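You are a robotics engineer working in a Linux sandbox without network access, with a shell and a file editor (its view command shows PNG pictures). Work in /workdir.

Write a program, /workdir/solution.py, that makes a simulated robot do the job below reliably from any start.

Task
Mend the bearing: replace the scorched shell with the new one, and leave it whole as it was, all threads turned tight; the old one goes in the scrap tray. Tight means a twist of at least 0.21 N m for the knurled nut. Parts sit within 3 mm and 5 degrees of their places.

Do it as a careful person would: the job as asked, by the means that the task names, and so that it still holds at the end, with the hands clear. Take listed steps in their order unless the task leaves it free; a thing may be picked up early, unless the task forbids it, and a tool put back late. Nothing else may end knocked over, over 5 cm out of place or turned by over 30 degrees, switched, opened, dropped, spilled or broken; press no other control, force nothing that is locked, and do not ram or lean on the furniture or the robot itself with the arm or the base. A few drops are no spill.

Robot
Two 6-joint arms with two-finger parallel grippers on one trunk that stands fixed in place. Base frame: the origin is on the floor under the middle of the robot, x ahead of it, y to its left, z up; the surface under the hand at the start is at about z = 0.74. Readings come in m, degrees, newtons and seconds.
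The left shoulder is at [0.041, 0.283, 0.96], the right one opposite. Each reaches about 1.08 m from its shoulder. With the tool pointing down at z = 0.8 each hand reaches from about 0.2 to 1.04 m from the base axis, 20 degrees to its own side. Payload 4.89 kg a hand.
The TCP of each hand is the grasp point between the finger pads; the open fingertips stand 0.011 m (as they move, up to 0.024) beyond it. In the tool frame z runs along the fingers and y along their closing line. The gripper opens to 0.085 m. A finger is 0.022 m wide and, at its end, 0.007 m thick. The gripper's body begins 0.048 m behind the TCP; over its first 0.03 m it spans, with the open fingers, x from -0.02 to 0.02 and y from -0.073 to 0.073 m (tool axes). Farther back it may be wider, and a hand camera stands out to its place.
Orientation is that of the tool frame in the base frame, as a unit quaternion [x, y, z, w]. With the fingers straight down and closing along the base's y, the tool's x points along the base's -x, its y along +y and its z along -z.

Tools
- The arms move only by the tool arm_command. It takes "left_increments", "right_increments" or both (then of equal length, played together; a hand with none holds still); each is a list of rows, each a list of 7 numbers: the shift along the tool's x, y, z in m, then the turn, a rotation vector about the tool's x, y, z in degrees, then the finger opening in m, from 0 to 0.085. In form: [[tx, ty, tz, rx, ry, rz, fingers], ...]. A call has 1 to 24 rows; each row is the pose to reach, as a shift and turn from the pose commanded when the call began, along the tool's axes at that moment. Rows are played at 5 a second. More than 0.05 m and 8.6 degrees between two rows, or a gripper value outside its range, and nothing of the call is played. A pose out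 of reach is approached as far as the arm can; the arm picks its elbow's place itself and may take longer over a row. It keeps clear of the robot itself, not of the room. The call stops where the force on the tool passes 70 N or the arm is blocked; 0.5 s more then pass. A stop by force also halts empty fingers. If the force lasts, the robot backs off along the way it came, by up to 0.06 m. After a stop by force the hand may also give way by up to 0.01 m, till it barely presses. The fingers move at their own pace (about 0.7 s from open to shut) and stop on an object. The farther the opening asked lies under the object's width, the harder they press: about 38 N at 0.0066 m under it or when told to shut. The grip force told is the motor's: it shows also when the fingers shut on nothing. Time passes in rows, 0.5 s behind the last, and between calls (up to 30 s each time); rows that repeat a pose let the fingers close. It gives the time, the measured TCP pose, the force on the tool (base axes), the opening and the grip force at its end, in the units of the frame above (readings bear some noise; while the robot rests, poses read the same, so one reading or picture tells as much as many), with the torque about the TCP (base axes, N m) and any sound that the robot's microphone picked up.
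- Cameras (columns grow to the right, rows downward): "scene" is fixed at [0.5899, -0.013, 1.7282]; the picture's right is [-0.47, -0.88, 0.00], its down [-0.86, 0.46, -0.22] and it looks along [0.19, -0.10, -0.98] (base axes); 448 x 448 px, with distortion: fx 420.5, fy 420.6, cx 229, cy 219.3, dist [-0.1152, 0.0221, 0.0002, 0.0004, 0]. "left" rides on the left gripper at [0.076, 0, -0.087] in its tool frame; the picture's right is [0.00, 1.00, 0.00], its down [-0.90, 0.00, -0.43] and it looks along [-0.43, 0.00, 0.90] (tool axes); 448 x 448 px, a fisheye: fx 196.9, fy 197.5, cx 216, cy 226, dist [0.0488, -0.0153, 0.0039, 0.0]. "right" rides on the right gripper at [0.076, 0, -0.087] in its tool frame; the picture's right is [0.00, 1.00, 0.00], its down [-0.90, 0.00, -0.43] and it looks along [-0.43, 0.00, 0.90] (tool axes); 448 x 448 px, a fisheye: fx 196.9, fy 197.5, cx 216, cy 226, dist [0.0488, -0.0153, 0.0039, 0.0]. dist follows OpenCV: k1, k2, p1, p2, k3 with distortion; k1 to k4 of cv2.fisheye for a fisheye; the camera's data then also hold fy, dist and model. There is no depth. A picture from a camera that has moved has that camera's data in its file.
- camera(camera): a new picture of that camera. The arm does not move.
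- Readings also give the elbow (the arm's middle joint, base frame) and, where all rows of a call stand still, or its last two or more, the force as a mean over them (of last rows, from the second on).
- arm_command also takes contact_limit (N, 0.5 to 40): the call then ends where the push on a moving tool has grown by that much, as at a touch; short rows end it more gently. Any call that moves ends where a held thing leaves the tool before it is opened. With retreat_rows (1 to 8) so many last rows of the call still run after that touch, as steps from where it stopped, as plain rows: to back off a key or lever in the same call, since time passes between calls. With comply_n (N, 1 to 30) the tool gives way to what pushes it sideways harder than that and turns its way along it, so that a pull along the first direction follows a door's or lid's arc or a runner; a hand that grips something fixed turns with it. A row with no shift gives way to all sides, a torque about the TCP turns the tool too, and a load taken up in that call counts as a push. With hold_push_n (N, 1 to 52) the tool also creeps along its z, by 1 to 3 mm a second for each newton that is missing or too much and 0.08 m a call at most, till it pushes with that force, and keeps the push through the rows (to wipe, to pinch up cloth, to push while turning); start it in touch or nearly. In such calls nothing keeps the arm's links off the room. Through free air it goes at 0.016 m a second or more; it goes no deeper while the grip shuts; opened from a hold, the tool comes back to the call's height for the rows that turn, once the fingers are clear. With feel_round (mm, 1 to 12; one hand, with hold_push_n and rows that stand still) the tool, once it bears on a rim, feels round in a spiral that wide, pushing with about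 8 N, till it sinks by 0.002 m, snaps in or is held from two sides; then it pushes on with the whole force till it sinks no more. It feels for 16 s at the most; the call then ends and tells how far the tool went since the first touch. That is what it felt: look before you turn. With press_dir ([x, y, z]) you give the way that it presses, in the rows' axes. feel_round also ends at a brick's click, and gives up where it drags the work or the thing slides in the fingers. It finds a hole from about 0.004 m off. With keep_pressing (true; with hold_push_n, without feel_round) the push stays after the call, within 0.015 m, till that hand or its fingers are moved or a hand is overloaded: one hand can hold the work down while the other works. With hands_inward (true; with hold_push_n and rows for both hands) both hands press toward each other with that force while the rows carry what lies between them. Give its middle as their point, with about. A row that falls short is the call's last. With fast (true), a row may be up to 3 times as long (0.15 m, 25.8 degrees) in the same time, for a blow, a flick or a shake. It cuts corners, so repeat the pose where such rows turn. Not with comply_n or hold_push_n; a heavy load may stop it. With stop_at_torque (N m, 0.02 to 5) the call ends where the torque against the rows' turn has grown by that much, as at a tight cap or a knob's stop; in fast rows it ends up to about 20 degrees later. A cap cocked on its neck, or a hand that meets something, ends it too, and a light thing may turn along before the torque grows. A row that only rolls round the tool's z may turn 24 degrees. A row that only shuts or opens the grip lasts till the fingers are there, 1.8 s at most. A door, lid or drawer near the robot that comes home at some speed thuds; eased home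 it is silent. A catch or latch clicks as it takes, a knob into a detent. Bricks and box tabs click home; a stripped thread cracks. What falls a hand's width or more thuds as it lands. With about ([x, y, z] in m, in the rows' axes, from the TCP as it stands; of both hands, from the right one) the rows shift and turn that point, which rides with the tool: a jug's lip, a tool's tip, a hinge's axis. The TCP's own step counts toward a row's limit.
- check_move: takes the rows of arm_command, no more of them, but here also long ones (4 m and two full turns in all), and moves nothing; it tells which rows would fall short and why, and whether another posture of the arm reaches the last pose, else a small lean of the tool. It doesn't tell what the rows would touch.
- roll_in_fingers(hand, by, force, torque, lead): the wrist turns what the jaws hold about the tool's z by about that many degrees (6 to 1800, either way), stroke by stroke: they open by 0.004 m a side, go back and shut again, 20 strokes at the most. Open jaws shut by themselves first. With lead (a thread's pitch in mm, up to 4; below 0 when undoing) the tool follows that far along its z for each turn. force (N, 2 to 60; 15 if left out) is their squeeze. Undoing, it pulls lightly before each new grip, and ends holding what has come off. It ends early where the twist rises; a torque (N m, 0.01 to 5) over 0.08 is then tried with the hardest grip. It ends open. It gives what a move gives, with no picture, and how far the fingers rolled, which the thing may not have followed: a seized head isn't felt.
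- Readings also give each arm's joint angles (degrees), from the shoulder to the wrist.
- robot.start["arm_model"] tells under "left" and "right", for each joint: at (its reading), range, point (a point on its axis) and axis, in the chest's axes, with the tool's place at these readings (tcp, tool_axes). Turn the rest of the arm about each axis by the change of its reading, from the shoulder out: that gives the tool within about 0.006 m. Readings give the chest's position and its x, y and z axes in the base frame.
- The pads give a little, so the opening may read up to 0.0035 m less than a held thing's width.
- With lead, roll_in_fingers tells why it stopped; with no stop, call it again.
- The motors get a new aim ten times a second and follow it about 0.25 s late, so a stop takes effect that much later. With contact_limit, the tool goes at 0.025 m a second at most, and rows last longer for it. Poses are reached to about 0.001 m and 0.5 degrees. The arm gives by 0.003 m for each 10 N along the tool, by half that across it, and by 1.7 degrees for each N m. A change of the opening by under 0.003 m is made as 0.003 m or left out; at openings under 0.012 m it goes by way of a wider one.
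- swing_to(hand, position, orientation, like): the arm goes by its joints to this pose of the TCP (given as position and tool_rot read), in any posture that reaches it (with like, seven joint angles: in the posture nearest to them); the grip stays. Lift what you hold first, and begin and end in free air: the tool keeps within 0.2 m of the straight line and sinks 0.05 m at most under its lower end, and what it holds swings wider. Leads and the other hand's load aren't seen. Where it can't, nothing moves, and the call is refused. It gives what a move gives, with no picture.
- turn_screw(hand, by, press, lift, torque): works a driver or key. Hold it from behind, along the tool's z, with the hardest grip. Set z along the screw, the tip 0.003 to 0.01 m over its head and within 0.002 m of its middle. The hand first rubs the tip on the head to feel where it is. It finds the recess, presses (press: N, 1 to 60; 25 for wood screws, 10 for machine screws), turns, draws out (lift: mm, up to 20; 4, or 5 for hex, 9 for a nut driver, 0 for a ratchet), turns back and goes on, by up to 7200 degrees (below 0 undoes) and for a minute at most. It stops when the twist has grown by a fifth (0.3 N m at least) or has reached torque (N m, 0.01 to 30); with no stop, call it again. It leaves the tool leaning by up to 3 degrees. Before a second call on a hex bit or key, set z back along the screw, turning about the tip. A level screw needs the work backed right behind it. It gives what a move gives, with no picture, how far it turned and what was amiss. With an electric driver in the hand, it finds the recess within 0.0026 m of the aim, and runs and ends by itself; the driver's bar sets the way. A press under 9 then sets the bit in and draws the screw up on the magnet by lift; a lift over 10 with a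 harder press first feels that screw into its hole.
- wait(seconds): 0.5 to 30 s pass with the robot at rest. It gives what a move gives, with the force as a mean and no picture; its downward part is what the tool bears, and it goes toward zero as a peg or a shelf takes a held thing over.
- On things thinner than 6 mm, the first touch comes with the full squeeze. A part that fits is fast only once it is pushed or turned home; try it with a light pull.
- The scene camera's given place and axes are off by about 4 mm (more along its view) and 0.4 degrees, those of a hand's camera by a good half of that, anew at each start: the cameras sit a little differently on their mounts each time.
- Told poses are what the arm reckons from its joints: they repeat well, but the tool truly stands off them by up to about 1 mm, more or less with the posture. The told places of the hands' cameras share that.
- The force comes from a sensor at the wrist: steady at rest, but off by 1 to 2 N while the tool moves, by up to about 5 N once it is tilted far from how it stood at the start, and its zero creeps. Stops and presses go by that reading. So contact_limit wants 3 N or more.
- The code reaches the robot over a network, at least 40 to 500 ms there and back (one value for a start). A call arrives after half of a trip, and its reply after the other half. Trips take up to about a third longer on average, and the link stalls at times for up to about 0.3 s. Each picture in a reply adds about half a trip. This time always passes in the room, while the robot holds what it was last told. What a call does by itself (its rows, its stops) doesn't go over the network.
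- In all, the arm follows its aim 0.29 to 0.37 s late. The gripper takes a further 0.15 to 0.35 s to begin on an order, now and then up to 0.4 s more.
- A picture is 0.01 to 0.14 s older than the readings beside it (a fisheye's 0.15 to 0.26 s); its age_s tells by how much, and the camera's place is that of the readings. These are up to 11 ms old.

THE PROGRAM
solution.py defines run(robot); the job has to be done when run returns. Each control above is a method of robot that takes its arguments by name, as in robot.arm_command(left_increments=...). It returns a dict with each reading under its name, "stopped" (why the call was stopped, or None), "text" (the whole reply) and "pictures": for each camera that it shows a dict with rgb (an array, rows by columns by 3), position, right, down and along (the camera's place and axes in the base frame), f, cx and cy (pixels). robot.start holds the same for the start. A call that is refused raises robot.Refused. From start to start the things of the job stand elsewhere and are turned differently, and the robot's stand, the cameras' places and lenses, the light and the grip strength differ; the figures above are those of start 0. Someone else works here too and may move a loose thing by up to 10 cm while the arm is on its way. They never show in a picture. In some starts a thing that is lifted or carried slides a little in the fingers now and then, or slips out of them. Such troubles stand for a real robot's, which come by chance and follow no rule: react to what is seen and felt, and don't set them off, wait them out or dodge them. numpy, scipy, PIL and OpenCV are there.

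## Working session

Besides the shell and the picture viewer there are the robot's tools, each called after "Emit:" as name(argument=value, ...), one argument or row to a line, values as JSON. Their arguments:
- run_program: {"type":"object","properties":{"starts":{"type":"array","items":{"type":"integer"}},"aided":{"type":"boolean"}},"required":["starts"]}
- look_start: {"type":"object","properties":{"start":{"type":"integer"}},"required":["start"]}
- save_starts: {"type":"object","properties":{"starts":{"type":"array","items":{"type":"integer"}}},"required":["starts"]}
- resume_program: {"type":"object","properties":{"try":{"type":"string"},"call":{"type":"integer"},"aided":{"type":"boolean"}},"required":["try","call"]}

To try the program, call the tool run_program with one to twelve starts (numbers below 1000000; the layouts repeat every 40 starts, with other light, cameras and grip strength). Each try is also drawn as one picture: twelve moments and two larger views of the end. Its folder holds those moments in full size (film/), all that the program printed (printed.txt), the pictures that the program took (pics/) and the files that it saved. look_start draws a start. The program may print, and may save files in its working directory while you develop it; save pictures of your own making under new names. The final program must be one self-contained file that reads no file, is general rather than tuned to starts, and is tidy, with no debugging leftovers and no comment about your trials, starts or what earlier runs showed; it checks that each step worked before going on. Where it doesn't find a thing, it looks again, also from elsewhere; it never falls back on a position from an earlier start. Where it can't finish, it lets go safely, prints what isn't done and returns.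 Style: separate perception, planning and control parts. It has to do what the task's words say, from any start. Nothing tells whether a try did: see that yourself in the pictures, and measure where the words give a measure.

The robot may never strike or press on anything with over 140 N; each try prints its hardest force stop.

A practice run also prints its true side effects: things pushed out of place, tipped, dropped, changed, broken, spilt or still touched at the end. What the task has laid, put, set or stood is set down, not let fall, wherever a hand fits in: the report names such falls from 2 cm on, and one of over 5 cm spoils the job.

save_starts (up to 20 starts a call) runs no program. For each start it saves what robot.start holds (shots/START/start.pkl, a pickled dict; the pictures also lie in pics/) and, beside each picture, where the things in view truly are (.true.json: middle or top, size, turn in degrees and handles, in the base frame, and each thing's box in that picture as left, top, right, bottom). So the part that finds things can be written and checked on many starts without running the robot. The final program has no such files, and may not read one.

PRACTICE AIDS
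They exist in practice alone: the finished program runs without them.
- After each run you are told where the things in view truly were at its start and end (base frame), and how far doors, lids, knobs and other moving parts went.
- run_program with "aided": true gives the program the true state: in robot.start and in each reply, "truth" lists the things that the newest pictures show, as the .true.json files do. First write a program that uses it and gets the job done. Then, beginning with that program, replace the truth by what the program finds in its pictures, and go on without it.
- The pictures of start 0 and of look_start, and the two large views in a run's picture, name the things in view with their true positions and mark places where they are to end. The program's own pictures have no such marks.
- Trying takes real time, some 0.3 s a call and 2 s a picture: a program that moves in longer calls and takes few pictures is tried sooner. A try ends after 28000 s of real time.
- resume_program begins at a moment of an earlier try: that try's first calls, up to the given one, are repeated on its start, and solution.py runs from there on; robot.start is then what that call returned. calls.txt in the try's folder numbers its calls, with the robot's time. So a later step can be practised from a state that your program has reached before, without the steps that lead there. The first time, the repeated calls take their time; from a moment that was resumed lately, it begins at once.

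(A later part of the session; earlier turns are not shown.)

```bash
cd /workdir; cat src/40_plan.py; cat dev/t2.py
```

```text
# ======================================================================================================
# Planning: what is known of the workplace, what an arm reaches, and how to take, carry and lay things
# ======================================================================================================

STANDOFF = 45 * MM
Goal = namedtuple('Goal', 'places cost')
Goal.__doc__ = 'Poses for a part that are as good as one another, and their cost.'
Transfer = namedtuple('Transfer', 'grasp place')


class Part:
    """A thing of the job: its seat in the bearing's frame, its pose (None while it is held or unknown), and
    whether the hand that had it last set it down."""

    def __init__(self, name, kind, seat=None):
        self.name, self.kind, self.seat = name, kind, seat
        self.place, self.set_down = None, False

    @property
    def middle(self):
        return carry(self.place, self.kind.shape.middle)


class Workplace:
    """All that is known of the table and the things on it."""

    def __init__(self):
        self.table, self.map = NOMINAL_TABLE, TableMap()
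        self.bearing = Part('bearing', BEARING)
        self.tray, self.board = Part('scrap tray', TRAY), Part('parts board', BOARD)
        self.old_shell = Part('scorched shell', OLD_SHELL, np.eye(4))
        self.new_shell = Part('new shell', NEW_SHELL, np.eye(4))
        self.cap = Part('cap', CAP, np.eye(4))
        self.nuts = [Part(name, NUT, shift(side * STUD_OFFSET, 0, CAP_TOP))
                     for name, side in (('first nut', -1), ('second nut', 1))]
        self.parts = [self.bearing, self.tray, self.board, self.old_shell, self.new_shell, self.cap, *self.nuts]

    def set_bearing(self, place):
        """From here on the bearing is known as a housing with parts on their seats."""
        self.bearing.kind, self.bearing.place = HOUSING, place
        self.table = place[2, 3] - SHAFT_HEIGHT
        for part in (self.old_shell, self.cap, *self.nuts):
            part.place = self.seat(part)

    def seat(self, part):
        return self.bearing.place @ part.seat

    def height_on_seat(self, part):
        """How far a part stands above its seat, or None if it is not in line with that."""
        offset = inverse(self.seat(part)) @ part.place
        return offset[2, 3] if np.hypot(*offset[:2, 3]) < 4 * MM and lean(offset) < 10 else None

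    def lies_in_tray(self, part):
        middle = carry(inverse(self.tray.place), part.middle)
        return np.all(np.abs(middle - TRAY.shape.middle) < np.ptp(TRAY.shape.hull, axis=0) / 2)

    def bodies(self, without=None):
        return [Body(part.kind.shape, part.place) for part in self.parts
                if part.place is not None and part is not without]

    def obstacles(self, without=None):
        """Points all over the known things."""
        return np.vstack([np.zeros((0, 3))] + [carry(body.place, points) for body in self.bodies(without)
                                               for points in (body.shape.outline, body.shape.points)])

    def clutter_tops(self):
        heights = self.map.clutter.ravel()
        return np.c_[self.map.centres, self.table + heights][heights > 0]

    def depth_in_clutter(self, points, thick=False):
        """How deep the worst of each group of points lies in the room that unknown things may take.
        Thick points stand for an arm's links, and need room to their sides too."""
        heights = self.map.at(self.map.clutter_nearby if thick else self.map.clutter, points)
        return np.maximum((self.table + heights - points[..., 2]) * (heights > 0), 0).max(-1)


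class Chain:
    """The joints of one arm, to tell which tool poses it reaches and in what posture."""

    LEAST_BEND, END_MARGIN = 14, 8
    LINK_ROOM = 0.09

    def __init__(self, start, hand):
        model = start['arm_model'][hand]
        chest = pose(start['chest position'], np.transpose(start['chest axes']))
        real = np.linalg.norm(model['axis'], axis=1) > 0.5
        self.axes = unit(np.array(model['axis'])[real]) @ chest[:3, :3].T
        self.points = carry(chest, np.array(model['point'])[real])
        self.home = np.array(model['at'])[real]
        self.limits = np.array(model['range'])[real] + (self.END_MARGIN, -self.END_MARGIN)
        self.limits[2, 0] = self.LEAST_BEND
        self.tool = chest @ pose(model['tcp'], Rotation.from_matrix(np.transpose(model['tool_axes'])).as_matrix())
        self.roll_sign = np.sign(self.axes[-1] @ self.tool[:3, 2])

    def forward(self, angles):
        """For rows of joint angles: the tool's pose, and each joint's axis and place."""
        frames, axes, points = np.tile(np.eye(4), (len(angles), 1, 1)), [], []
        for axis, point, change in zip(self.axes, self.points, np.radians(angles - self.home).T):
            axes.append(frames[:, :3, :3] @ axis)
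            points.append(frames[:, :3, :3] @ point + frames[:, :3, 3])
            step = np.tile(np.eye(4), (len(angles), 1, 1))
            step[:, :3, :3] = Rotation.from_rotvec(np.outer(change, axis)).as_matrix()
            step[:, :3, 3] = point - step[:, :3, :3] @ point
            frames = frames @ step
        return frames @ self.tool, np.stack(axes, 1), np.stack(points, 1)

    def postures(self, tools):
        """For each tool pose: whether it is reached, the wrist's roll, and points under the forearm and wrist."""
        angles = np.tile(self.home, (len(tools), 1))
        angles[:, -1] += self.roll_sign * roll_between(self.tool, tools)
        for _ in range(18):
            reached, axes, points = self.forward(angles)
            misses = np.c_[tools[:, :3, 3] - reached[:, :3, 3],
                           Rotation.from_matrix(tools[:, :3, :3] @ reached[:, :3, :3].swapaxes(1, 2)).as_rotvec()]
            slopes = np.concatenate([np.cross(axes, reached[:, None, :3, 3] - points), axes], axis=2)
            steps = np.linalg.solve(slopes @ slopes.swapaxes(1, 2) + 1e-4 * np.eye(6), slopes @ misses[..., None])[..., 0]
            angles += np.degrees(steps / np.maximum(1, np.abs(steps).max(1, keepdims=True) / 0.4))
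            angles[:, :-1] = np.clip(angles[:, :-1], *self.limits[:-1].T)
        rolls = self.roll_sign * wrap(angles[:, -1])
        good = (np.abs(misses).max(1) < 1 * MM) & (np.abs(rolls) < self.limits[-1, 1])
        links = np.linspace(points[:, 2:5], points[:, 3:6], 5, axis=1).reshape(len(tools), -1, 3)
        return good, rolls, links - (0, 0, self.LINK_ROOM)


class Planner:
    """Chooses grasps, places, viewpoints and routes by their costs."""

    MOST_TILT, SIDE_ROOM, HEADROOM, LOWEST_CARRY = 55, 20 * MM, 10 * MM, 50 * MM

    def __init__(self, work):
        self.work = work

    def efforts(self, arm, tools):
        """The cost for an arm of each tool pose; endless where it does not get there."""
        good, rolls, links = arm.chain.postures(tools)
        good &= links[..., 2].min(1) > self.work.table
        costs = np.abs(rolls - arm.roll) / 400 + self.work.depth_in_clutter(links, thick=True) / 0.02
        return np.where(good, costs, np.inf)

    def crowding(self, tool, gripper, obstacles):
        """The cost of having little room round the gripper; endless where it would touch something."""
        room = gripper.clearance(tool, obstacles[np.linalg.norm(obstacles - tool[:3, 3], axis=1) < 0.15])
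        if room < 0.5 * MM:
            return np.inf
        return 3 * max(0.0, 1 - room / (12 * MM)) + self.work.depth_in_clutter(carry(tool, gripper.corners)) / 0.03

    def tilt_costs(self, tools, grasps):
        """The cost of each tool pose's tilt; endless where it is too flat, or its gripper would touch the table."""
        tilts = np.degrees(np.arccos(np.clip(-tools[:, 2, 2], -1, 1)))
        steep = np.nonzero(tilts < self.MOST_TILT)[0]
        lowest = np.array([(grasps[k].gripper.corners @ tools[k, 2, :3]).min() + tools[k, 2, 3] for k in steep])
        costs = np.full(len(tools), np.inf)
        costs[steep] = np.where(lowest > self.work.table + 1.3 * MM, tilts[steep] / 25, np.inf)
        return costs

    def suited(self, grasps, goals):
        """The grasps in which the table lets a part stand as one of the goals has it."""
        ways_up = {tuple(np.round(place[2], 3)): place for goal in goals for place in goal.places}
        tools = np.array([grasp.tool for grasp in grasps])
        costs = [self.tilt_costs(place @ tools, grasps) for place in ways_up.values()]
        return [grasp for grasp, *own in zip(grasps, *costs) if min(own, default=np.inf) < np.inf]

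    def ranked(self, arm, tools, grasps, costs, obstacles):
        """Yields the cost and index of each tool pose that the arm can take with its grasp, the cheap ones first."""
        costs = costs + self.tilt_costs(tools, grasps)
        usable = np.argsort(costs)[:np.isfinite(costs).sum()]
        for batch in (usable[k:k + 100] for k in range(0, len(usable), 100)):
            totals = costs[batch] + self.efforts(arm, lifted(tools[batch], STANDOFF))
            entries = [(total + self.crowding(tools[k], grasps[k].gripper, obstacles), k)
                       for total, k in zip(totals, batch) if total < np.inf]
            yield from sorted(entry for entry in entries if entry[0] < np.inf)

    def takes(self, arm, part, place, grasps):
        """Yields the cost and grasp for each way to take a part that lies at this place."""
        tools = place @ np.reshape([grasp.tool for grasp in grasps], (-1, 4, 4))
        costs = np.array([grasp.cost for grasp in grasps])
        for cost, k in self.ranked(arm, tools, grasps, costs, self.work.obstacles(part)):
            yield cost, grasps[k]

    def put(self, arm, part, grasp, goals):
        """The cost and place of the best goal for a part held in this grasp; the place is None if there is none."""
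        places = np.reshape([place for goal in goals for place in goal.places], (-1, 4, 4))
        costs = np.array([goal.cost for goal in goals for _ in goal.places])
        best = next(self.ranked(arm, places @ grasp.tool, [grasp] * len(costs), costs, self.work.obstacles(part)), None)
        return (np.inf, None) if best is None else (best[0], places[best[1]])

    def transfer(self, arm, part, grasps, goals):
        """The best way to take a part and bring it to one of the goals, or None."""
        takes = self.takes(arm, part, part.place, self.suited(grasps, goals))
        ways = ((cost, grasp, *self.put(arm, part, grasp, goals)) for cost, grasp in takes)
        ways = [(take + put, Transfer(grasp, place))
                for take, grasp, put, place in islice((way for way in ways if way[3] is not None), 6)]
        return min(ways, key=lambda way: way[0])[1] if ways else None

    def reaches_over(self, arm, points, height):
        """For each point, the least cost of holding the tool straight down at a height over it."""
        tools = np.array([shift(*point[:2], height) @ turn('z', angle) @ DOWN for point in points for angle in (0, 90)])
        return self.efforts(arm, tools).reshape(-1, 2).min(1)

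    def fitness_cost(self, arm):
        """How ill an arm suits the work: it has to reach the studs, and should reach the tray and the table round."""
        work = self.work
        studs = [work.seat(nut)[:3, 3] for nut in work.nuts]
        tray = [] if work.tray.place is None else [work.tray.middle]
        around = circle(0.12, work.bearing.place[:2, 3], sides=8)
        return (self.reaches_over(arm, studs, work.table + 0.16).sum()
                + np.minimum(self.reaches_over(arm, studs + tray, work.table + 0.07), 20).sum()
                + np.minimum(self.reaches_over(arm, around, work.table + 0.07), 5).mean())

    def spots(self, part, rest, arms):
        """Goals on bare table near the bearing, clear of its edge and of other things, that all these arms reach."""
        work, shape = self.work, part.kind.shape
        room = work.map.room(work.bodies(part))
        steps = np.arange(-0.36, 0.37, 0.015)
        points = np.array(list(product(steps, steps))) + work.bearing.place[:2, 3]
        points = points[work.map.at(room, points) > 25 * MM]
        if not len(points):
            return []
        ways = np.array([turn('z', angle) @ rest for angle in range(0, 360, 30)])
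        feet = points[:, None, None] + np.array([carry(way, shape.hull)[:, :2] for way in ways])
        free, inland = work.map.at(room, feet).min(2), work.map.at(work.map.inland, feet).min(2)
        costs = (np.linalg.norm(points - work.bearing.place[:2, 3], axis=1)[:, None] / 0.08
                 + work.map.at(work.map.clutter_nearby, feet).max(2) / 0.06
                 + np.maximum(40 * MM - free, 0) / (8 * MM) + np.maximum(90 * MM - inland, 0) / (25 * MM))
        costs[(free < 10 * MM) | (inland < 25 * MM)] = np.inf
        for arm in arms:
            costs += self.reaches_over(arm, points, work.table + 0.2)[:, None]
        goals = []
        for _ in range(5):
            k = costs.min(1).argmin()
            goals += [Goal(part.kind.twins(shift(*points[k], work.table) @ way), cost)
                      for way, cost in zip(ways, costs[k]) if cost < np.inf]
            costs[np.linalg.norm(points - points[k], axis=1) < 40 * MM] = np.inf
        return goals

    def steps_to_upright(self, part, arm, main):
        """Yields lists of goals for an arm that moves a part, the better ones first: upright; lying so that the
        main arm can set it upright next; lying in any way."""
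        upright = self.spots(part, part.kind.rests[0], {arm, main})
        yield upright
        lying = [goal for rest in part.kind.rests[1:] for goal in self.spots(part, rest, {arm, main})]
        righting = self.suited(part.kind.grasps, upright)
        onward = [next(self.takes(main, part, goal.places[0], righting), (np.inf,))[0] for goal in lying]
        yield [Goal(goal.places, goal.cost + cost) for goal, cost in zip(lying, onward) if cost < np.inf]
        yield lying

    def in_tray(self, part):
        floor = self.work.tray.place @ shift(z=TRAY_FLOOR)
        return [Goal(part.kind.twins(floor @ turn('z', angle) @ rest), 0.0)
                for rest in part.kind.rests for angle in range(0, 360, 30)]

    def viewpoint(self, arm, point, height, unlike=()):
        """The cost and tool pose of the best view down on a point, from elsewhere than the camera places given."""
        choices = list(product((0.0, 0.04, 0.07, 0.10, 0.14, 0.19), range(0, 360, 30)))
        tools = np.array([shift(*point[:2], self.work.table + height) @ turn('z', angle) @ DOWN @ shift(-ahead)
                          for ahead, angle in choices])
        corners = Gripper(FULL_OPENING).corners @ tools[:, :3, :3].swapaxes(1, 2) + tools[:, None, :3, 3]
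        costs = self.efforts(arm, tools) + self.work.depth_in_clutter(corners) / 0.03
        costs += np.array([abs(ahead - 0.04) / 0.03 for ahead, _ in choices])
        for earlier in unlike:
            costs += np.maximum(0.09 - gap((tools @ CAMERA_PLACE)[:, :3], earlier), 0) / 0.02
        best = tools[costs.argmin()]
        return costs.min(), at_height(best, max(best[2, 3], self.clear_height(best, best, arm.solid)))

    def clear_height(self, start, end, solid):
        """The least height of the tool at which the points that ride with it pass over everything on a way."""
        offsets = np.vstack([solid @ frame[:3, :3].T for frame in (start, end)])
        radii = gap(offsets, 0) + self.SIDE_ROOM
        things = np.vstack([self.work.obstacles(), self.work.clutter_tops() + (0, 0, self.HEADROOM)])
        gaps = distances_to_line(things, start[:3, 3], end[:3, 3])
        near = gaps < radii.max()
        depths = np.where(radii > gaps[near, None], -offsets[:, 2], -np.inf).max(1)
        return np.max(things[near, 2] + depths + self.HEADROOM,
                      initial=self.work.table + self.LOWEST_CARRY - offsets[:, 2].min())

    def route(self, start, end, solid):
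        """The poses to pass on a way that goes up, across and down."""
        height = self.clear_height(start, end, solid)
        return [at_height(frame, height) for frame in (start, end) if frame[2, 3] < height - 3 * MM] + [end]
# uprighting plans from all rests, offline, in a logged workplace
exec(open('dev/m1.py').read().split("if __name__")[0])
run=sys.argv[1]; s=int(run.split('start')[1]); L=pickle.load(open(f'runs/{run}/log.pkl','rb')); st=start(s%40)
w=Workplace(); pl=Planner(w)
for k,e in enumerate(L[:7]): w.map.add(logview(e),logbodies(e if k else L[1]),e['table'])
e=L[6]; w.table=e['table']; w.bearing.kind=HOUSING
for p in w.parts: p.place=e['places'][p.name]
class A:
    def __init__(s,h): s.hand=h; s.chain=Chain(st,h); s.roll=0
arms=[A('left'),A('right')]
def f(T): return '[%.0f %.0f %.1f] h%.0f l%.0f'%(*(T[:3,3]*1000),heading(T),lean(T))
rng=np.random.default_rng(1)
for part in (w.nuts[0],w.cap,w.new_shell):
    keep=part.place; print(part.name,len(part.kind.grasps))
    for r,rest in enumerate(part.kind.rests[1:]):
      for rep in range(2):
        part.place=shift(*(w.bearing.place[:2,3]+(-0.11,rng.uniform(-.1,.1))),w.table)@turn('z',rng.uniform(0,360))@rest
        out='  rest l%.0f:'%lean(rest); t0=time.time()
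        for step in range(4):
            ch=[(a,pl.steps_to_upright(part,a,arms[0])) for a in arms]
            for n,(a,steps) in enumerate(3*ch):
                t=pl.transfer(a,part,part.kind.grasps,next(steps))
                if t: break
            if not t: out+=' NONE'; break
            out+=' | %s tier%d c%.1f w%.0f tilt %.0f->%.0f l%.0f'%(a.hand[0],n//2,t.grasp.cost,t.grasp.width*1000,lean(part.place@t.grasp.tool@DOWN),lean(t.place@t.grasp.tool@DOWN),lean(t.place))
            part.place=t.place
            if lean(t.place)<1: break
        print(out,'%.1fs'%(time.time()-t0))
    part.place=keep
```

```bash
cd /workdir; cat src/50_control.py
```

```text
# ======================================================================================================
# Control: cameras, arm moves, and the skills of the hands
# ======================================================================================================

class Mishap(Exception):
    """A step did not go as planned; it can be tried again."""


class Unfinished(Exception):
    """The job cannot be finished."""


Load = namedtuple('Load', 'part grasp')


class Camera:
    def __init__(self, robot, name, mount):
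        self.robot, self.name, self.mount = robot, name, mount
        self.tint = table_tint(robot.start['pictures'][name]['rgb'])

    def view(self, blockers=()):
        return View(self.robot.camera(camera=self.name)['pictures'][self.name], self.tint, self.mount, blockers)


class Arm:
    """One arm, its gripper and its camera. Rows count from the commanded pose, so that is kept as the aim."""

    ROW_TURN, ROW_ROLL, CALL_ROWS = 8.0, 23.9, 21

    def __init__(self, robot, hand, readings):
        self.robot, self.hand, self.readings = robot, hand, readings
        self.chain = Chain(robot.start, hand)
        self.camera = Camera(robot, hand, Estimate(np.eye(4), 2.5, 0.3))
        self.aim, self.opening = self.tool, min(self.width, FULL_OPENING)
        self.load, self.parked = None, False

    def reading(self, name):
        return self.readings[f'{self.hand}_{name}']

    @property
    def tool(self):
        return pose(self.reading('position'), Rotation.from_quat(self.reading('tool_rot')).as_matrix())

    @property
    def width(self):
        return self.reading('width')

    @property
    def roll(self):
        """The wrist's angle, counted about the tool's z."""
        return self.chain.roll_sign * self.reading('joint angles')[-1]

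    @property
    def twist(self):
        """The torque against a roll about the tool's z."""
        return -np.dot(self.reading('moment'), self.tool[:3, 2])

    @property
    def load_place(self):
        return self.tool @ inverse(self.load.grasp.tool)

    @property
    def solid(self):
        """Points, in the tool's frame, that outline the gripper and what it holds."""
        if not self.load:
            return Gripper(0.0, FULL_OPENING).corners
        hull = carry(inverse(self.load.grasp.tool), self.load.part.kind.shape.hull)
        return np.vstack([self.load.grasp.gripper.corners, hull])

    def _note(self, reply):
        """Takes the readings of a reply in, and makes sure that the load is still held."""
        self.readings.update(reply)
        if self.load and (self.width < self.load.grasp.width - 4 * MM or 'left the tool' in (reply['stopped'] or '')):
            part, part.place = self.load.part, self.load_place
            self.load, self.aim = None, self.tool
            raise Mishap(f'the {part.name} slipped out of the fingers')

    def _play(self, steps, end, **limits):
        """Plays steps (a shift, then a rotation vector in degrees). Tells whether one of the limits ended them."""
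        start, rows = self.aim, [[*map(float, step), float(self.opening)] for step in steps]
        try:
            reply = self.robot.arm_command(**{f'{self.hand}_increments': rows}, **limits)
        except self.robot.Refused as refusal:
            raise Mishap(f'a move was refused ({refusal})') from refusal
        self._note(reply)
        stopped, line = reply['stopped'] or '', unit(end[:3, 3] - start[:3, 3])
        if "row's line" in stopped:
            self.aim = pose(start[:3, 3] + line * (line @ (self.tool[:3, 3] - start[:3, 3])), start[:3, :3])
        elif stopped or any('out of reach' in name for name in reply):
            self.aim = self.tool
        else:
            self.aim = end
        if stopped and 'asked' not in stopped:
            raise Mishap(f'the {self.hand} arm was stopped')
        return bool(stopped)

    def move(self, target, opening=None, stride=0.04, **limits):
        """Goes straight to a pose, rolling the way that the wrist allows. Tells whether a limit ended the move."""
        self.opening = self.opening if opening is None else opening
        start, way = self.aim, target[:3, 3] - self.aim[:3, 3]
        roll = roll_between(start, target)
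        if abs(roll) > 5 or np.linalg.norm(way) > 0.1:
            wanted = self.chain.postures(target[None])[1][0] - self.roll
            roll = wanted + wrap(roll - wanted)
        swing = motion_of(inverse(start @ turn('z', roll)) @ target) * (0, 0, 0, 1, 1, 1)
        angle = np.hypot(roll, np.degrees(np.linalg.norm(swing)))
        count = 1 + int(max(np.linalg.norm(way) / stride, angle / self.ROW_TURN))
        path = [pose(share * way) @ start @ turn('z', share * roll) @ small_motion(share * swing)
                for share in np.arange(1, count + 1) / count]
        for leg in np.array_split(path, 1 + (count - 1) // self.CALL_ROWS):
            steps = np.array([motion_of(inverse(self.aim) @ frame) for frame in leg])
            if self._play(np.c_[steps[:, :3], np.degrees(steps[:, 3:])], leg[-1], **limits):
                return True
        if not limits and np.linalg.norm(way) > 0.01:
            drift = motion_of(inverse(self.aim) @ self.tool)
            self.aim = self.aim @ small_motion(drift * (1.0 if np.linalg.norm(drift[:3]) > 4 * MM else 0.3))
        return False

    def feel_to(self, target, force, stride=3 * MM):
        """Moves slowly towards a pose till the hand meets this force; tells whether it did."""
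        return self.move(target, stride=stride, contact_limit=force)

    def roll_by(self, degrees, lead=0.0, row=ROW_ROLL, **limits):
        """Rolls round the tool's z, advancing by a lead for each turn. Tells whether a limit ended the roll."""
        count, advance = int(np.ceil(abs(degrees) / row + 1e-6)), lead * degrees / 360
        steps = np.outer(np.arange(1, count + 1) / count, (0, 0, advance, 0, 0, degrees))
        return self._play(steps, self.aim @ shift(z=advance) @ turn('z', degrees), **limits)

    def grip(self, opening):
        self.opening = float(np.clip(opening, 0.0, FULL_OPENING))
        self._play([np.zeros(6)], self.aim)

    def settle(self):
        self._note({'stopped': None, **self.robot.wait(seconds=0.5)})

    def squeezes(self):
        """Whether the fingers, once at rest, press on something."""
        if self.width > self.opening + 2 * MM:
            self.settle()
        return self.width > self.opening + 2 * MM

    def view(self, of_load=False):
        """A picture from the hand's camera, once the arm is at rest."""
        self.settle()
        blockers = [Body(Gripper(self.width), self.tool)]
        if self.load and not of_load:
            blockers.append(Body(self.load.part.kind.shape, self.load_place))
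        return self.camera.view(blockers)


class Hands:
    """Carries things about with either arm, while the other waits out of the way."""

    PARKING = {'left': (0.55, 0.38, 1.10), 'right': (0.55, -0.38, 1.10)}
    SQUEEZE, TOUCH = 8 * MM, 5.0

    def __init__(self, robot, planner):
        readings = dict(robot.start)
        self.arms = [Arm(robot, hand, readings) for hand in self.PARKING]
        self.planner = planner

    def _follow(self, arm, target, opening):
        *route, end = self.planner.route(arm.aim, target, arm.solid)
        stride = 20 * MM if arm.load else 40 * MM
        for waypoint in route:
            arm.move(waypoint, stride=stride)
        arm.move(end, opening, stride)

    def park(self, arms=None):
        for arm in self.arms if arms is None else arms:
            if not arm.parked:
                target = pose(self.PARKING[arm.hand]) @ DOWN
                if arm.aim[2, 3] > self.planner.work.table + 0.2:
                    arm.move(at_height(arm.aim, max(arm.aim[2, 3], target[2, 3])))
                self._follow(arm, target, None)
                arm.parked = True

    def travel(self, arm, target, opening=None):
        self.park([other for other in self.arms if other is not arm])
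        arm.parked = False
        self._follow(arm, target, opening)

    def reach_round(self, arm, part, grasp):
        """Brings the open fingers to either side of a part."""
        tool = part.place @ grasp.tool
        self.travel(arm, tool @ shift(z=-STANDOFF), grasp.opening)
        arm.feel_to(tool, self.TOUCH, 5 * MM)
        if distance(arm.tool, tool) > 4 * MM:
            self.withdraw(arm)
            raise Mishap(f'the fingers did not get round the {part.name}')

    def shut_on(self, arm, part, grasp):
        arm.grip(grasp.width - self.SQUEEZE)
        if abs(arm.width - grasp.width) > 3.5 * MM:
            self.release(arm, grasp.opening)
            raise Mishap(f'the fingers did not shut on the {part.name}')

    def lift(self, arm, part, grasp):
        """Raises a part that the fingers have shut on, no higher than it has to go to be clear."""
        arm.load, part.place, part.set_down = Load(part, grasp), None, False
        height = max(self.planner.clear_height(arm.aim, arm.aim, arm.solid), arm.aim[2, 3] + 5 * MM)
        arm.move(at_height(arm.aim, height), stride=10 * MM)

    def take(self, arm, part, grasp):
        self.reach_round(arm, part, grasp)
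        self.shut_on(arm, part, grasp)
        self.lift(arm, part, grasp)

    def withdraw(self, arm):
        arm.move(arm.aim @ shift(z=-STANDOFF), stride=15 * MM)

    def release(self, arm, opening):
        arm.load = None
        arm.grip(opening)
        self.withdraw(arm)

    def lay(self, arm, place):
        """Lowers the load till it rests on something at this place, and lets it go."""
        part, grasp = arm.load
        tool = place @ grasp.tool
        self.travel(arm, lifted(tool, STANDOFF))
        touched = arm.feel_to(lifted(tool, -15 * MM), self.TOUCH)
        if not touched or arm.tool[2, 3] > tool[2, 3] + 15 * MM:
            arm.move(lifted(tool, STANDOFF))
            raise Mishap(f'the {part.name} did not come to rest where it should')
        part.place, part.set_down = place, True
        self.release(arm, grasp.opening)

    def let_go(self, arm):
        """Lowers the load where it is till it rests on something, and leaves it there."""
        arm.feel_to(lifted(arm.aim, self.planner.work.table - 10 * MM - carry(arm.aim, arm.solid)[:, 2].min()), self.TOUCH)
        self.release(arm, arm.load.grasp.opening)


class Threads:
    """Turns the knurled nuts on their studs, a stroke of the wrist at a time."""

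    STROKE_END, OPEN, LIGHT, HARD = 165, 36 * MM, 24 * MM, 0.0
    RESISTANCE, AIM_TWIST, LEAST_TWIST = 0.1, 0.35, 0.27

    def __init__(self, arm):
        self.arm = arm

    def wind_back(self, direction):
        self.arm.grip(self.OPEN)
        self.arm.roll_by(-direction * self.STROKE_END - self.arm.roll)

    def stroke(self, direction, **limits):
        """Turns the nut with a light grip as far as the wrist goes; gives the angle and whether a limit ended it."""
        self.arm.grip(self.LIGHT)
        if self.arm.width < self.LIGHT + 1.5 * MM:
            raise Mishap('the fingers missed the nut')
        before = self.arm.roll
        stopped = self.arm.roll_by(direction * self.STROKE_END - before, THREAD_PITCH, **limits)
        return abs(self.arm.roll - before), stopped

    def holds(self):
        """Whether the nut in the fingers withstands a light pull; if not, it has been lifted a little."""
        start = self.arm.aim
        held = self.arm.feel_to(lifted(start, 7 * MM), 4.0, 1.5 * MM)
        if held:
            self.arm.move(start)
        return held

    def undo(self, height):
        """Unscrews the nut between the fingers, which stands this high on its seat, and ends holding it."""
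        to_go = (THREAD_START - CAP_TOP - height) / THREAD_PITCH * 360
        for count in range(12):
            self.wind_back(-1)
            if count == 0 or to_go < -360:
                self.arm.grip(self.HARD)
                self.arm.roll_by(-20, row=3)
            to_go -= self.stroke(-1)[0]
            if to_go < 0 and not self.holds():
                return
        raise Mishap('the nut did not come off')

    def tighten(self):
        """Turns the nut on in small steps with the hardest grip; gives the greatest twist that it took."""
        self.arm.grip(self.OPEN)
        idle = self.arm.twist
        if self.arm.roll > self.STROKE_END - 90:
            self.arm.roll_by(-120)
        self.arm.settle()
        idle = (idle + self.arm.twist) / 2
        self.arm.grip(self.HARD)
        twists = [0.0]
        while len(twists) < 30 and twists[-1] < self.AIM_TWIST and (len(twists) < 6 or max(twists) > 0.15):
            self.arm.roll_by(2.5, row=1.25)
            twists.append(self.arm.twist - idle)
        self.arm.grip(self.OPEN)
        return max(twists)

    def run_down(self):
        """Screws the nut between the fingers on till it is tight; gives the number of turns that this took."""
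        turned = 0.0
        for _ in range(14):
            self.wind_back(1)
            angle, resisted = self.stroke(1, stop_at_torque=self.RESISTANCE)
            turned += angle
            if (resisted or turned > 7 * 360) and self.tighten() > self.LEAST_TWIST:
                return turned / 360
        raise Mishap('the nut did not get tight')
```

```bash
cd /workdir; cat src/60_job.py
```

```text
# ======================================================================================================
# The job: looking for things with the robot's cameras, and the steps of the repair
# ======================================================================================================

class Seeker:
    """Moves the cameras to where they see a thing, and keeps what is known of the workplace up to date."""

    CLOSE, HIGH = 0.13, 0.24

    def __init__(self, robot, work, planner, hands):
        self.work, self.planner, self.hands = work, planner, hands
        self.scene_camera = Camera(robot, 'scene', Estimate(np.eye(4)))

    def overview(self):
        self.hands.park()
        return self.scene_camera.view()

    def look_at(self, point, height, unlike=()):
        """A picture down on a point from the arm that is best placed for it; None if no arm gets there."""
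        choices = [(*self.planner.viewpoint(arm, point, height, unlike), arm) for arm in self.hands.arms]
        cost, tool, arm = min(choices, key=lambda choice: choice[0] + (choice[2] is not self.hands.arms[0]))
        if cost == np.inf:
            return None
        self.hands.travel(arm, tool, None if arm.load else FULL_OPENING)
        return arm.view()

    def map_table(self, view, without=None):
        self.work.map.add(view, self.work.bodies(without), self.work.table)

    def survey(self):
        """Notes roughly where the things stand, as far as the scene camera shows them."""
        work, view = self.work, self.overview()
        for part in (work.bearing, work.tray, work.board, work.new_shell):
            sightings = rough_sightings(view, part.kind, work.bodies(), work.table)
            part.place = sightings[0].place if sightings else None
        self.map_table(view)

    def wide_views(self, part):
        """Yields views to search in: over the part's last place, from the scene camera, then all along the table."""
        nearby = [] if part.place is None else [part.middle]
        sweep = [(x, y) for y in (0.0, -0.2, -0.4, 0.2, 0.4) for x in (0.75, 0.5)]
        for point in (*nearby, None, *sweep):
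            view = self.overview() if point is None else self.look_at(point, self.HIGH)
            if view is not None:
                self.map_table(view, part)
                yield view

    def leads(self, part):
        """Yields the points where a part may be, the likeliest first."""
        if part.place is not None:
            yield part.middle
        for view in self.wide_views(part):
            for sighting in rough_sightings(view, part.kind, self.work.bodies(part), self.work.table)[:3]:
                yield carry(sighting.place, part.kind.shape.middle)

    def sightings(self, part, views, point, earlier):
        """The likeliest poses for a part about a point, loose or on its seat, by the newest view alone and by
        that together with the one before it, from which the earlier sightings come."""
        work, kind, known = self.work, part.kind, self.work.bodies(part)
        sightings = find_poses(kind, views[-1], known, work.table, point, 0.15)
        if part.seat is not None and gap(point, work.seat(part)[:3, 3]) < 0.06:
            sightings += [judge(kind, lifted(work.seat(part), height), views[-1:], known, work.table, SEAT_FREEDOM)
                          for height in ((0.0, THREAD_START - CAP_TOP) if kind is NUT else (0.0,))]
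        if part.set_down:
            sightings.append(judge(kind, part.place, views[-1:], known, work.table, LEVEL_FREEDOM))
        sightings = varied(kind, best_first(sightings), 8)
        if len(views) > 1:
            joint = [judge(kind, place, views[-2:], known, work.table, freedom)
                     for place, _, freedom in sightings + earlier]
            sightings = joint + [sighting._replace(score=0.8 * sighting.score) for sighting in sightings]
        if part.set_down:
            sightings = [sighting._replace(score=1.1 * sighting.score) if kind.alike(sighting.place, part.place)
                         else sighting for sighting in sightings]
        return [sighting for sighting in varied(kind, best_first(sightings), 8) if sighting.score > 0.4 * kind.clear_score]

    def look_closely(self, part, point):
        """Looks for a part about a point, and again from other sides while its pose is in doubt."""
        kind, views, sightings = part.kind, [], []
        while len(views) < 4:
            view = self.look_at(point, self.CLOSE, [view.eye for view in views])
            if view is None:
                break
            views.append(view)
            sightings = self.sightings(part, views, point, sightings)
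            found = [Body(kind.shape, sighting.place) for sighting in sightings[:1]]
            self.work.map.add(view, self.work.bodies(part) + found, self.work.table)
            if not sightings:
                break
            place, score, freedom = sightings[0]
            aimed_at, point = point, carry(place, kind.shape.middle)
            firm = len(views) > 1 or freedom is not FULL_FREEDOM
            if firm and score > kind.clear_score * (1 - 0.07 * (len(views) - 1)) and gap(aimed_at, point) < 0.05:
                break
        if not sightings or sightings[0].score < 0.7 * kind.clear_score:
            return False
        part.place = sightings[0].place if part.place is None else kind.twin_like(sightings[0].place, part.place)
        return True

    def find(self, part):
        """Finds a part closely enough to work on it, searching ever wider."""
        tried = []
        for point in self.leads(part):
            if sum(gap(point, earlier) < 0.03 for earlier in tried) < 2:
                tried.append(point)
                if self.look_closely(part, point):
                    return
        raise Unfinished(f'the {part.name} was not found')

    def measure_bearing(self, arm):
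        """Fits the bearing and the mount of this arm's camera together, from four sides and a touch on a nut."""
        work, hands = self.work, self.hands
        over = lifted(work.bearing.place, 0.095) @ DOWN
        tools = over @ np.array([turn('z', angle) for angle in range(0, 360, 15)])
        rolls = arm.chain.postures(tools)[1]
        views = []
        for roll in np.sign(arm.roll + 1e-6) * np.array([135, 45, -45, -135]):
            hands.travel(arm, tools[np.abs(rolls - roll).argmin()], FULL_OPENING)
            views.append(arm.view())
        body = Body(BEARING.shape, Estimate(work.bearing.place, 5, (0.2, 0.2, 5)))
        fit_edges(views, [body], (8, 5, 3, 2))
        nut_top = pose(carry(body.place @ work.nuts[0].seat, (0, 0, NUT_HEIGHT + tip_reach(0))), arm.aim[:3, :3])
        arm.move(lifted(nut_top, 20 * MM), 0.0)
        if not arm.feel_to(lifted(nut_top, -8 * MM), 4.0, 1.5 * MM):
            raise Mishap('the fingers did not feel the bearing where it seemed to be')
        arm.settle()
        body = Body(BEARING.shape, Estimate(lifted(body.place, arm.tool[2, 3] - nut_top[2, 3]), (3, 3, 0), (0.2, 0.2, 3)))
        hands.withdraw(arm)
        if fit_edges(views, [body]) < 0.75 * BEARING.clear_score:
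            raise Mishap('the pictures of the bearing do not agree')
        arm.camera.mount = Estimate(arm.camera.mount.value)
        work.set_bearing(body.place)
        for view in views:
            self.map_table(view)

    def measure_load(self, arm):
        """Fits how the load sits in the fingers, together with the housing below; gives the housing's pose."""
        part, grasp = arm.load
        view = arm.view(of_load=True)
        scenery = self.work.bodies(self.work.bearing)
        housing = Body(HOUSING.shape, Estimate(self.work.bearing.place, 0.5, (0, 0, 0.3)))
        place, score, _ = fit_held(part.kind, arm.tool, arm.load_place, view, [housing, *scenery])
        if score < 0.6 * part.kind.clear_score:
            raise Mishap(f'the {part.name} does not show in the fingers as it should')
        arm.load = Load(part, grasp._replace(tool=inverse(place) @ arm.tool))
        fit_edges([view], [housing], (3, 2, 1.5), [Body(part.kind.shape, place), *scenery])
        return housing.place


class Job:
    """The steps of the repair. Each can be begun again after a mishap."""

    TRIES = 6
    NUDGES = [(0, 0), (0, 0)] + circle(0.9, sides=4) + [(0, 0)] + circle(1.6, start=30, end=390, sides=6)

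    def __init__(self, robot):
        self.work = Workplace()
        self.planner = Planner(self.work)
        self.hands = Hands(robot, self.planner)
        self.seeker = Seeker(robot, self.work, self.planner, self.hands)

    @property
    def main(self):
        return self.hands.arms[0]

    def steps(self):
        work = self.work
        return [('find and measure the bearing', self.get_bearings, ()),
                *((f'unscrew the {nut.name}', self.set_aside, (nut,)) for nut in work.nuts),
                ('take the cap off', self.set_aside, (work.cap,)),
                ('put the scorched shell in the scrap tray', self.scrap, (work.old_shell,)),
                ('seat the new shell', self.mount, (work.new_shell,)),
                ('put the cap on', self.mount, (work.cap,)),
                *((f'screw the {nut.name} on tight', self.screw_on, (nut,)) for nut in work.nuts),
                (f'check that the {work.nuts[0].name} is still tight', self.retighten, (work.nuts[0],)),
                ('check that the scorched shell is still in the tray', self.scrap, (work.old_shell,))]

    def persist(self, step, *arguments):
        """Does a step, and begins it again after each mishap."""
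        for _ in range(self.TRIES):
            try:
                self.empty_hands()
                return step(*arguments)
            except Mishap as mishap:
                print(f'Trying again: {mishap}.')
        raise Unfinished('it failed too often')

    def empty_hands(self):
        for arm in self.hands.arms:
            if arm.load:
                self.seeker.map_table(arm.view())
                self.lay_aside(arm, arm.load.part.kind.rests)
            elif arm.squeezes():
                self.hands.release(arm, arm.width + 8 * MM)

    def lay_aside(self, arm, rests):
        part, grasp = arm.load
        for rest in rests:
            place = self.planner.put(arm, part, grasp, self.planner.spots(part, rest, {arm, self.main}))[1]
            if place is not None:
                return self.hands.lay(arm, place)
        raise Unfinished(f'there is no room to lay the {part.name} down')

    def get_bearings(self):
        """Finds the things, and chooses the main arm: the one that best reaches the bearing and the tray."""
        work, planner = self.work, self.planner
        self.seeker.survey()
        if work.bearing.place is None:
            self.seeker.find(work.bearing)
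        self.hands.arms.sort(key=planner.fitness_cost)
        self.seeker.find(work.bearing)
        self.hands.arms.sort(key=lambda arm: planner.fitness_cost(arm) == np.inf)
        self.seeker.measure_bearing(self.main)
        for part in (work.tray, work.new_shell):
            if part.place is None:
                self.seeker.find(part)

    def reach_round_nut(self, nut):
        """Brings the main hand's fingers round a nut that is on its stud; gives their grasp."""
        nut.place = lifted(self.work.seat(nut), self.work.height_on_seat(nut))
        for _, grasp in self.planner.takes(self.main, nut, nut.place, NUT.seating):
            self.hands.reach_round(self.main, nut, grasp)
            return grasp
        raise Unfinished(f'the {nut.name} is out of reach')

    def take_off(self, part):
        """Takes a part straight off the bearing if it sits there squarely; tells whether it did."""
        height = self.work.height_on_seat(part)
        if height is None:
            return False
        if part.kind is NUT:
            grasp = self.reach_round_nut(part)
            Threads(self.main).undo(height)
            self.hands.shut_on(self.main, part, grasp)
            self.hands.lift(self.main, part, grasp)
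            return True
        for _, grasp in self.planner.takes(self.main, part, part.place, part.kind.seating):
            self.hands.take(self.main, part, grasp)
            return True
        return False

    def locate(self, part):
        """Finds a part, unless it sits untouched where the bearing's measure puts it."""
        if part.place is None or not np.allclose(part.place, self.work.seat(part)):
            self.seeker.find(part)

    def set_aside(self, part):
        self.locate(part)
        if self.take_off(part):
            self.lay_aside(self.main, part.kind.rests[:1])
        elif part.kind.shape.lowest(part.place) > self.work.table + 3 * MM:
            self.lay_anew(part)

    def lay_anew(self, part):
        """Moves a loose part to a free spot in the main arm's reach, and as near to upright as can be done."""
        choices = [(arm, self.planner.steps_to_upright(part, arm, self.main)) for arm in self.hands.arms]
        for arm, steps in 3 * choices:
            transfer = self.planner.transfer(arm, part, part.kind.grasps, next(steps))
            if transfer:
                self.hands.take(arm, part, transfer.grasp)
                return self.hands.lay(arm, transfer.place)
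        raise Mishap(f'there is no way to take the {part.name} where it lies')

    def scrap(self, part):
        """Sets a part down in the scrap tray, and makes sure that it shows there."""
        work = self.work
        for _ in range(self.TRIES):
            self.locate(part)
            if not self.take_off(part):
                self.seeker.find(work.tray)
                in_tray = work.lies_in_tray(part)
                if in_tray and part.set_down:
                    return
                if not self.take_for_tray(part):
                    if in_tray:
                        return
                    self.lay_anew(part)
                    continue
            arm = next(arm for arm in self.hands.arms if arm.load)
            self.seeker.find(work.tray)
            place = self.planner.put(arm, part, arm.load.grasp, self.planner.in_tray(part))[1]
            if place is None:
                self.lay_aside(arm, part.kind.rests)
            else:
                self.hands.lay(arm, place)
        raise Mishap(f'the {part.name} does not show in the tray')

    def take_for_tray(self, part):
        """Takes a loose part in a grasp in which it can be set down in the tray; tells whether there was one."""
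        for arm in self.hands.arms:
            transfer = self.planner.transfer(arm, part, part.kind.grasps, self.planner.in_tray(part))
            if transfer:
                self.hands.take(arm, part, transfer.grasp)
                return True
        return False

    def fetch(self, part, seats):
        """Takes a part with the main hand in a grasp that suits one of its seats; gives that seat."""
        goals = [Goal(self.work.bearing.place @ np.array(seats), 0.0)]
        for _ in range(self.TRIES):
            self.seeker.find(part)
            if self.take_off(part):
                return min(seats, key=lambda seat: angle_between(self.work.bearing.place @ seat, self.main.load_place))
            transfer = self.planner.transfer(self.main, part, part.kind.seating, goals)
            if transfer:
                self.hands.take(self.main, part, transfer.grasp)
                return inverse(self.work.bearing.place) @ transfer.place
            self.lay_anew(part)
        raise Mishap(f'the {part.name} could not be laid ready')

    def insert(self, seat, entry, force, is_home):
        """Lowers the load onto a seat, from the height at which it could first touch, and tries beside
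        that line where it meets something on the way."""
        arm, part = self.main, self.main.load.part
        self.hands.travel(arm, lifted(self.work.bearing.place @ seat, entry + 14 * MM) @ arm.load.grasp.tool)
        for nudge in self.NUDGES:
            if nudge == (0, 0):
                arm.move(at_height(arm.aim, (lifted(self.work.bearing.place @ seat, entry + 10 * MM) @ arm.load.grasp.tool)[2, 3]))
                place = self.seeker.measure_load(arm) @ seat
            tool = shift(*np.multiply(nudge, MM)) @ place @ arm.load.grasp.tool
            if lean(tool @ DOWN) > 25 or self.planner.efforts(arm, lifted(tool, entry)[None])[0] == np.inf:
                raise Mishap(f'the {part.name} has turned in the fingers')
            arm.move(at_height(tool, max(arm.aim[2, 3], tool[2, 3])))
            arm.feel_to(lifted(tool, -4 * MM), force, 2 * MM)
            if is_home(arm.tool[2, 3] - tool[2, 3]):
                return
            arm.move(lifted(arm.aim, 5 * MM))
        arm.move(lifted(tool, entry + 14 * MM))
        raise Mishap(f'the {part.name} did not go onto its seat')

    def mount(self, part):
        """Puts the shell on the shaft, or the cap over the studs the way round that it was."""
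        arm, work = self.main, self.work
        seats = [part.seat] if part.kind is CAP else part.kind.twins(part.seat)
        entry, force = (STUD_TOP, 9.0) if part.kind is CAP else (18 * MM, 6.0)
        self.insert(self.fetch(part, seats), entry, force, lambda height: height < 2.5 * MM)
        part.place = work.seat(part)
        self.hands.release(arm, arm.load.grasp.opening)
        self.seeker.find(part)
        height = work.height_on_seat(part)
        if height is None or height > 5 * MM:
            raise Mishap(f'the {part.name} does not show on its seat')
        part.place = work.seat(part)

    def screw_on(self, nut):
        arm, threads = self.main, Threads(self.main)
        thread_start = lifted(nut.seat, THREAD_START - CAP_TOP)
        seat = self.fetch(nut, nut.kind.twins(thread_start))
        arm.grip(Threads.LIGHT)
        self.insert(seat, STUD_TOP - THREAD_START, 5.0, lambda height: height < 2.2 * MM and threads.holds())
        nut.place, arm.load = self.work.bearing.place @ seat, None
        arm.grip(Threads.OPEN)
        arm.move(min((nut.place @ grasp.tool for grasp in NUT.seating), key=lambda tool: angle_between(tool, arm.aim)))
        turns = threads.run_down()
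        self.hands.withdraw(arm)
        if turns < 5.2:
            raise Mishap('the nut jammed on its way')
        nut.place = self.work.seat(nut)

    def retighten(self, nut):
        self.reach_round_nut(nut)
        twist = Threads(self.main).tighten()
        self.hands.withdraw(self.main)
        if twist < Threads.LEAST_TWIST:
            raise Mishap(f'the {nut.name} is not tight')

    def wind_up(self):
        """Lays down what is still held, and takes the hands clear."""
        for count in range(self.TRIES):
            try:
                for arm in self.hands.arms:
                    if arm.load and count >= 2:
                        self.hands.let_go(arm)
                self.empty_hands()
                return self.hands.park()
            except (Mishap, Unfinished) as trouble:
                print(f'While clearing away: {trouble}.')


def run(robot):
    job = Job(robot)
    to_do = job.steps()
    try:
        while to_do:
            name, step, arguments = to_do[0]
            job.persist(step, *arguments)
            print(f'Done: {name}.')
            to_do.pop(0)
    except Unfinished as reason:
        print(f'Giving up: {reason}. Not done: {"; ".join(step[0] for step in to_do)}.')
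    job.wind_up()
```

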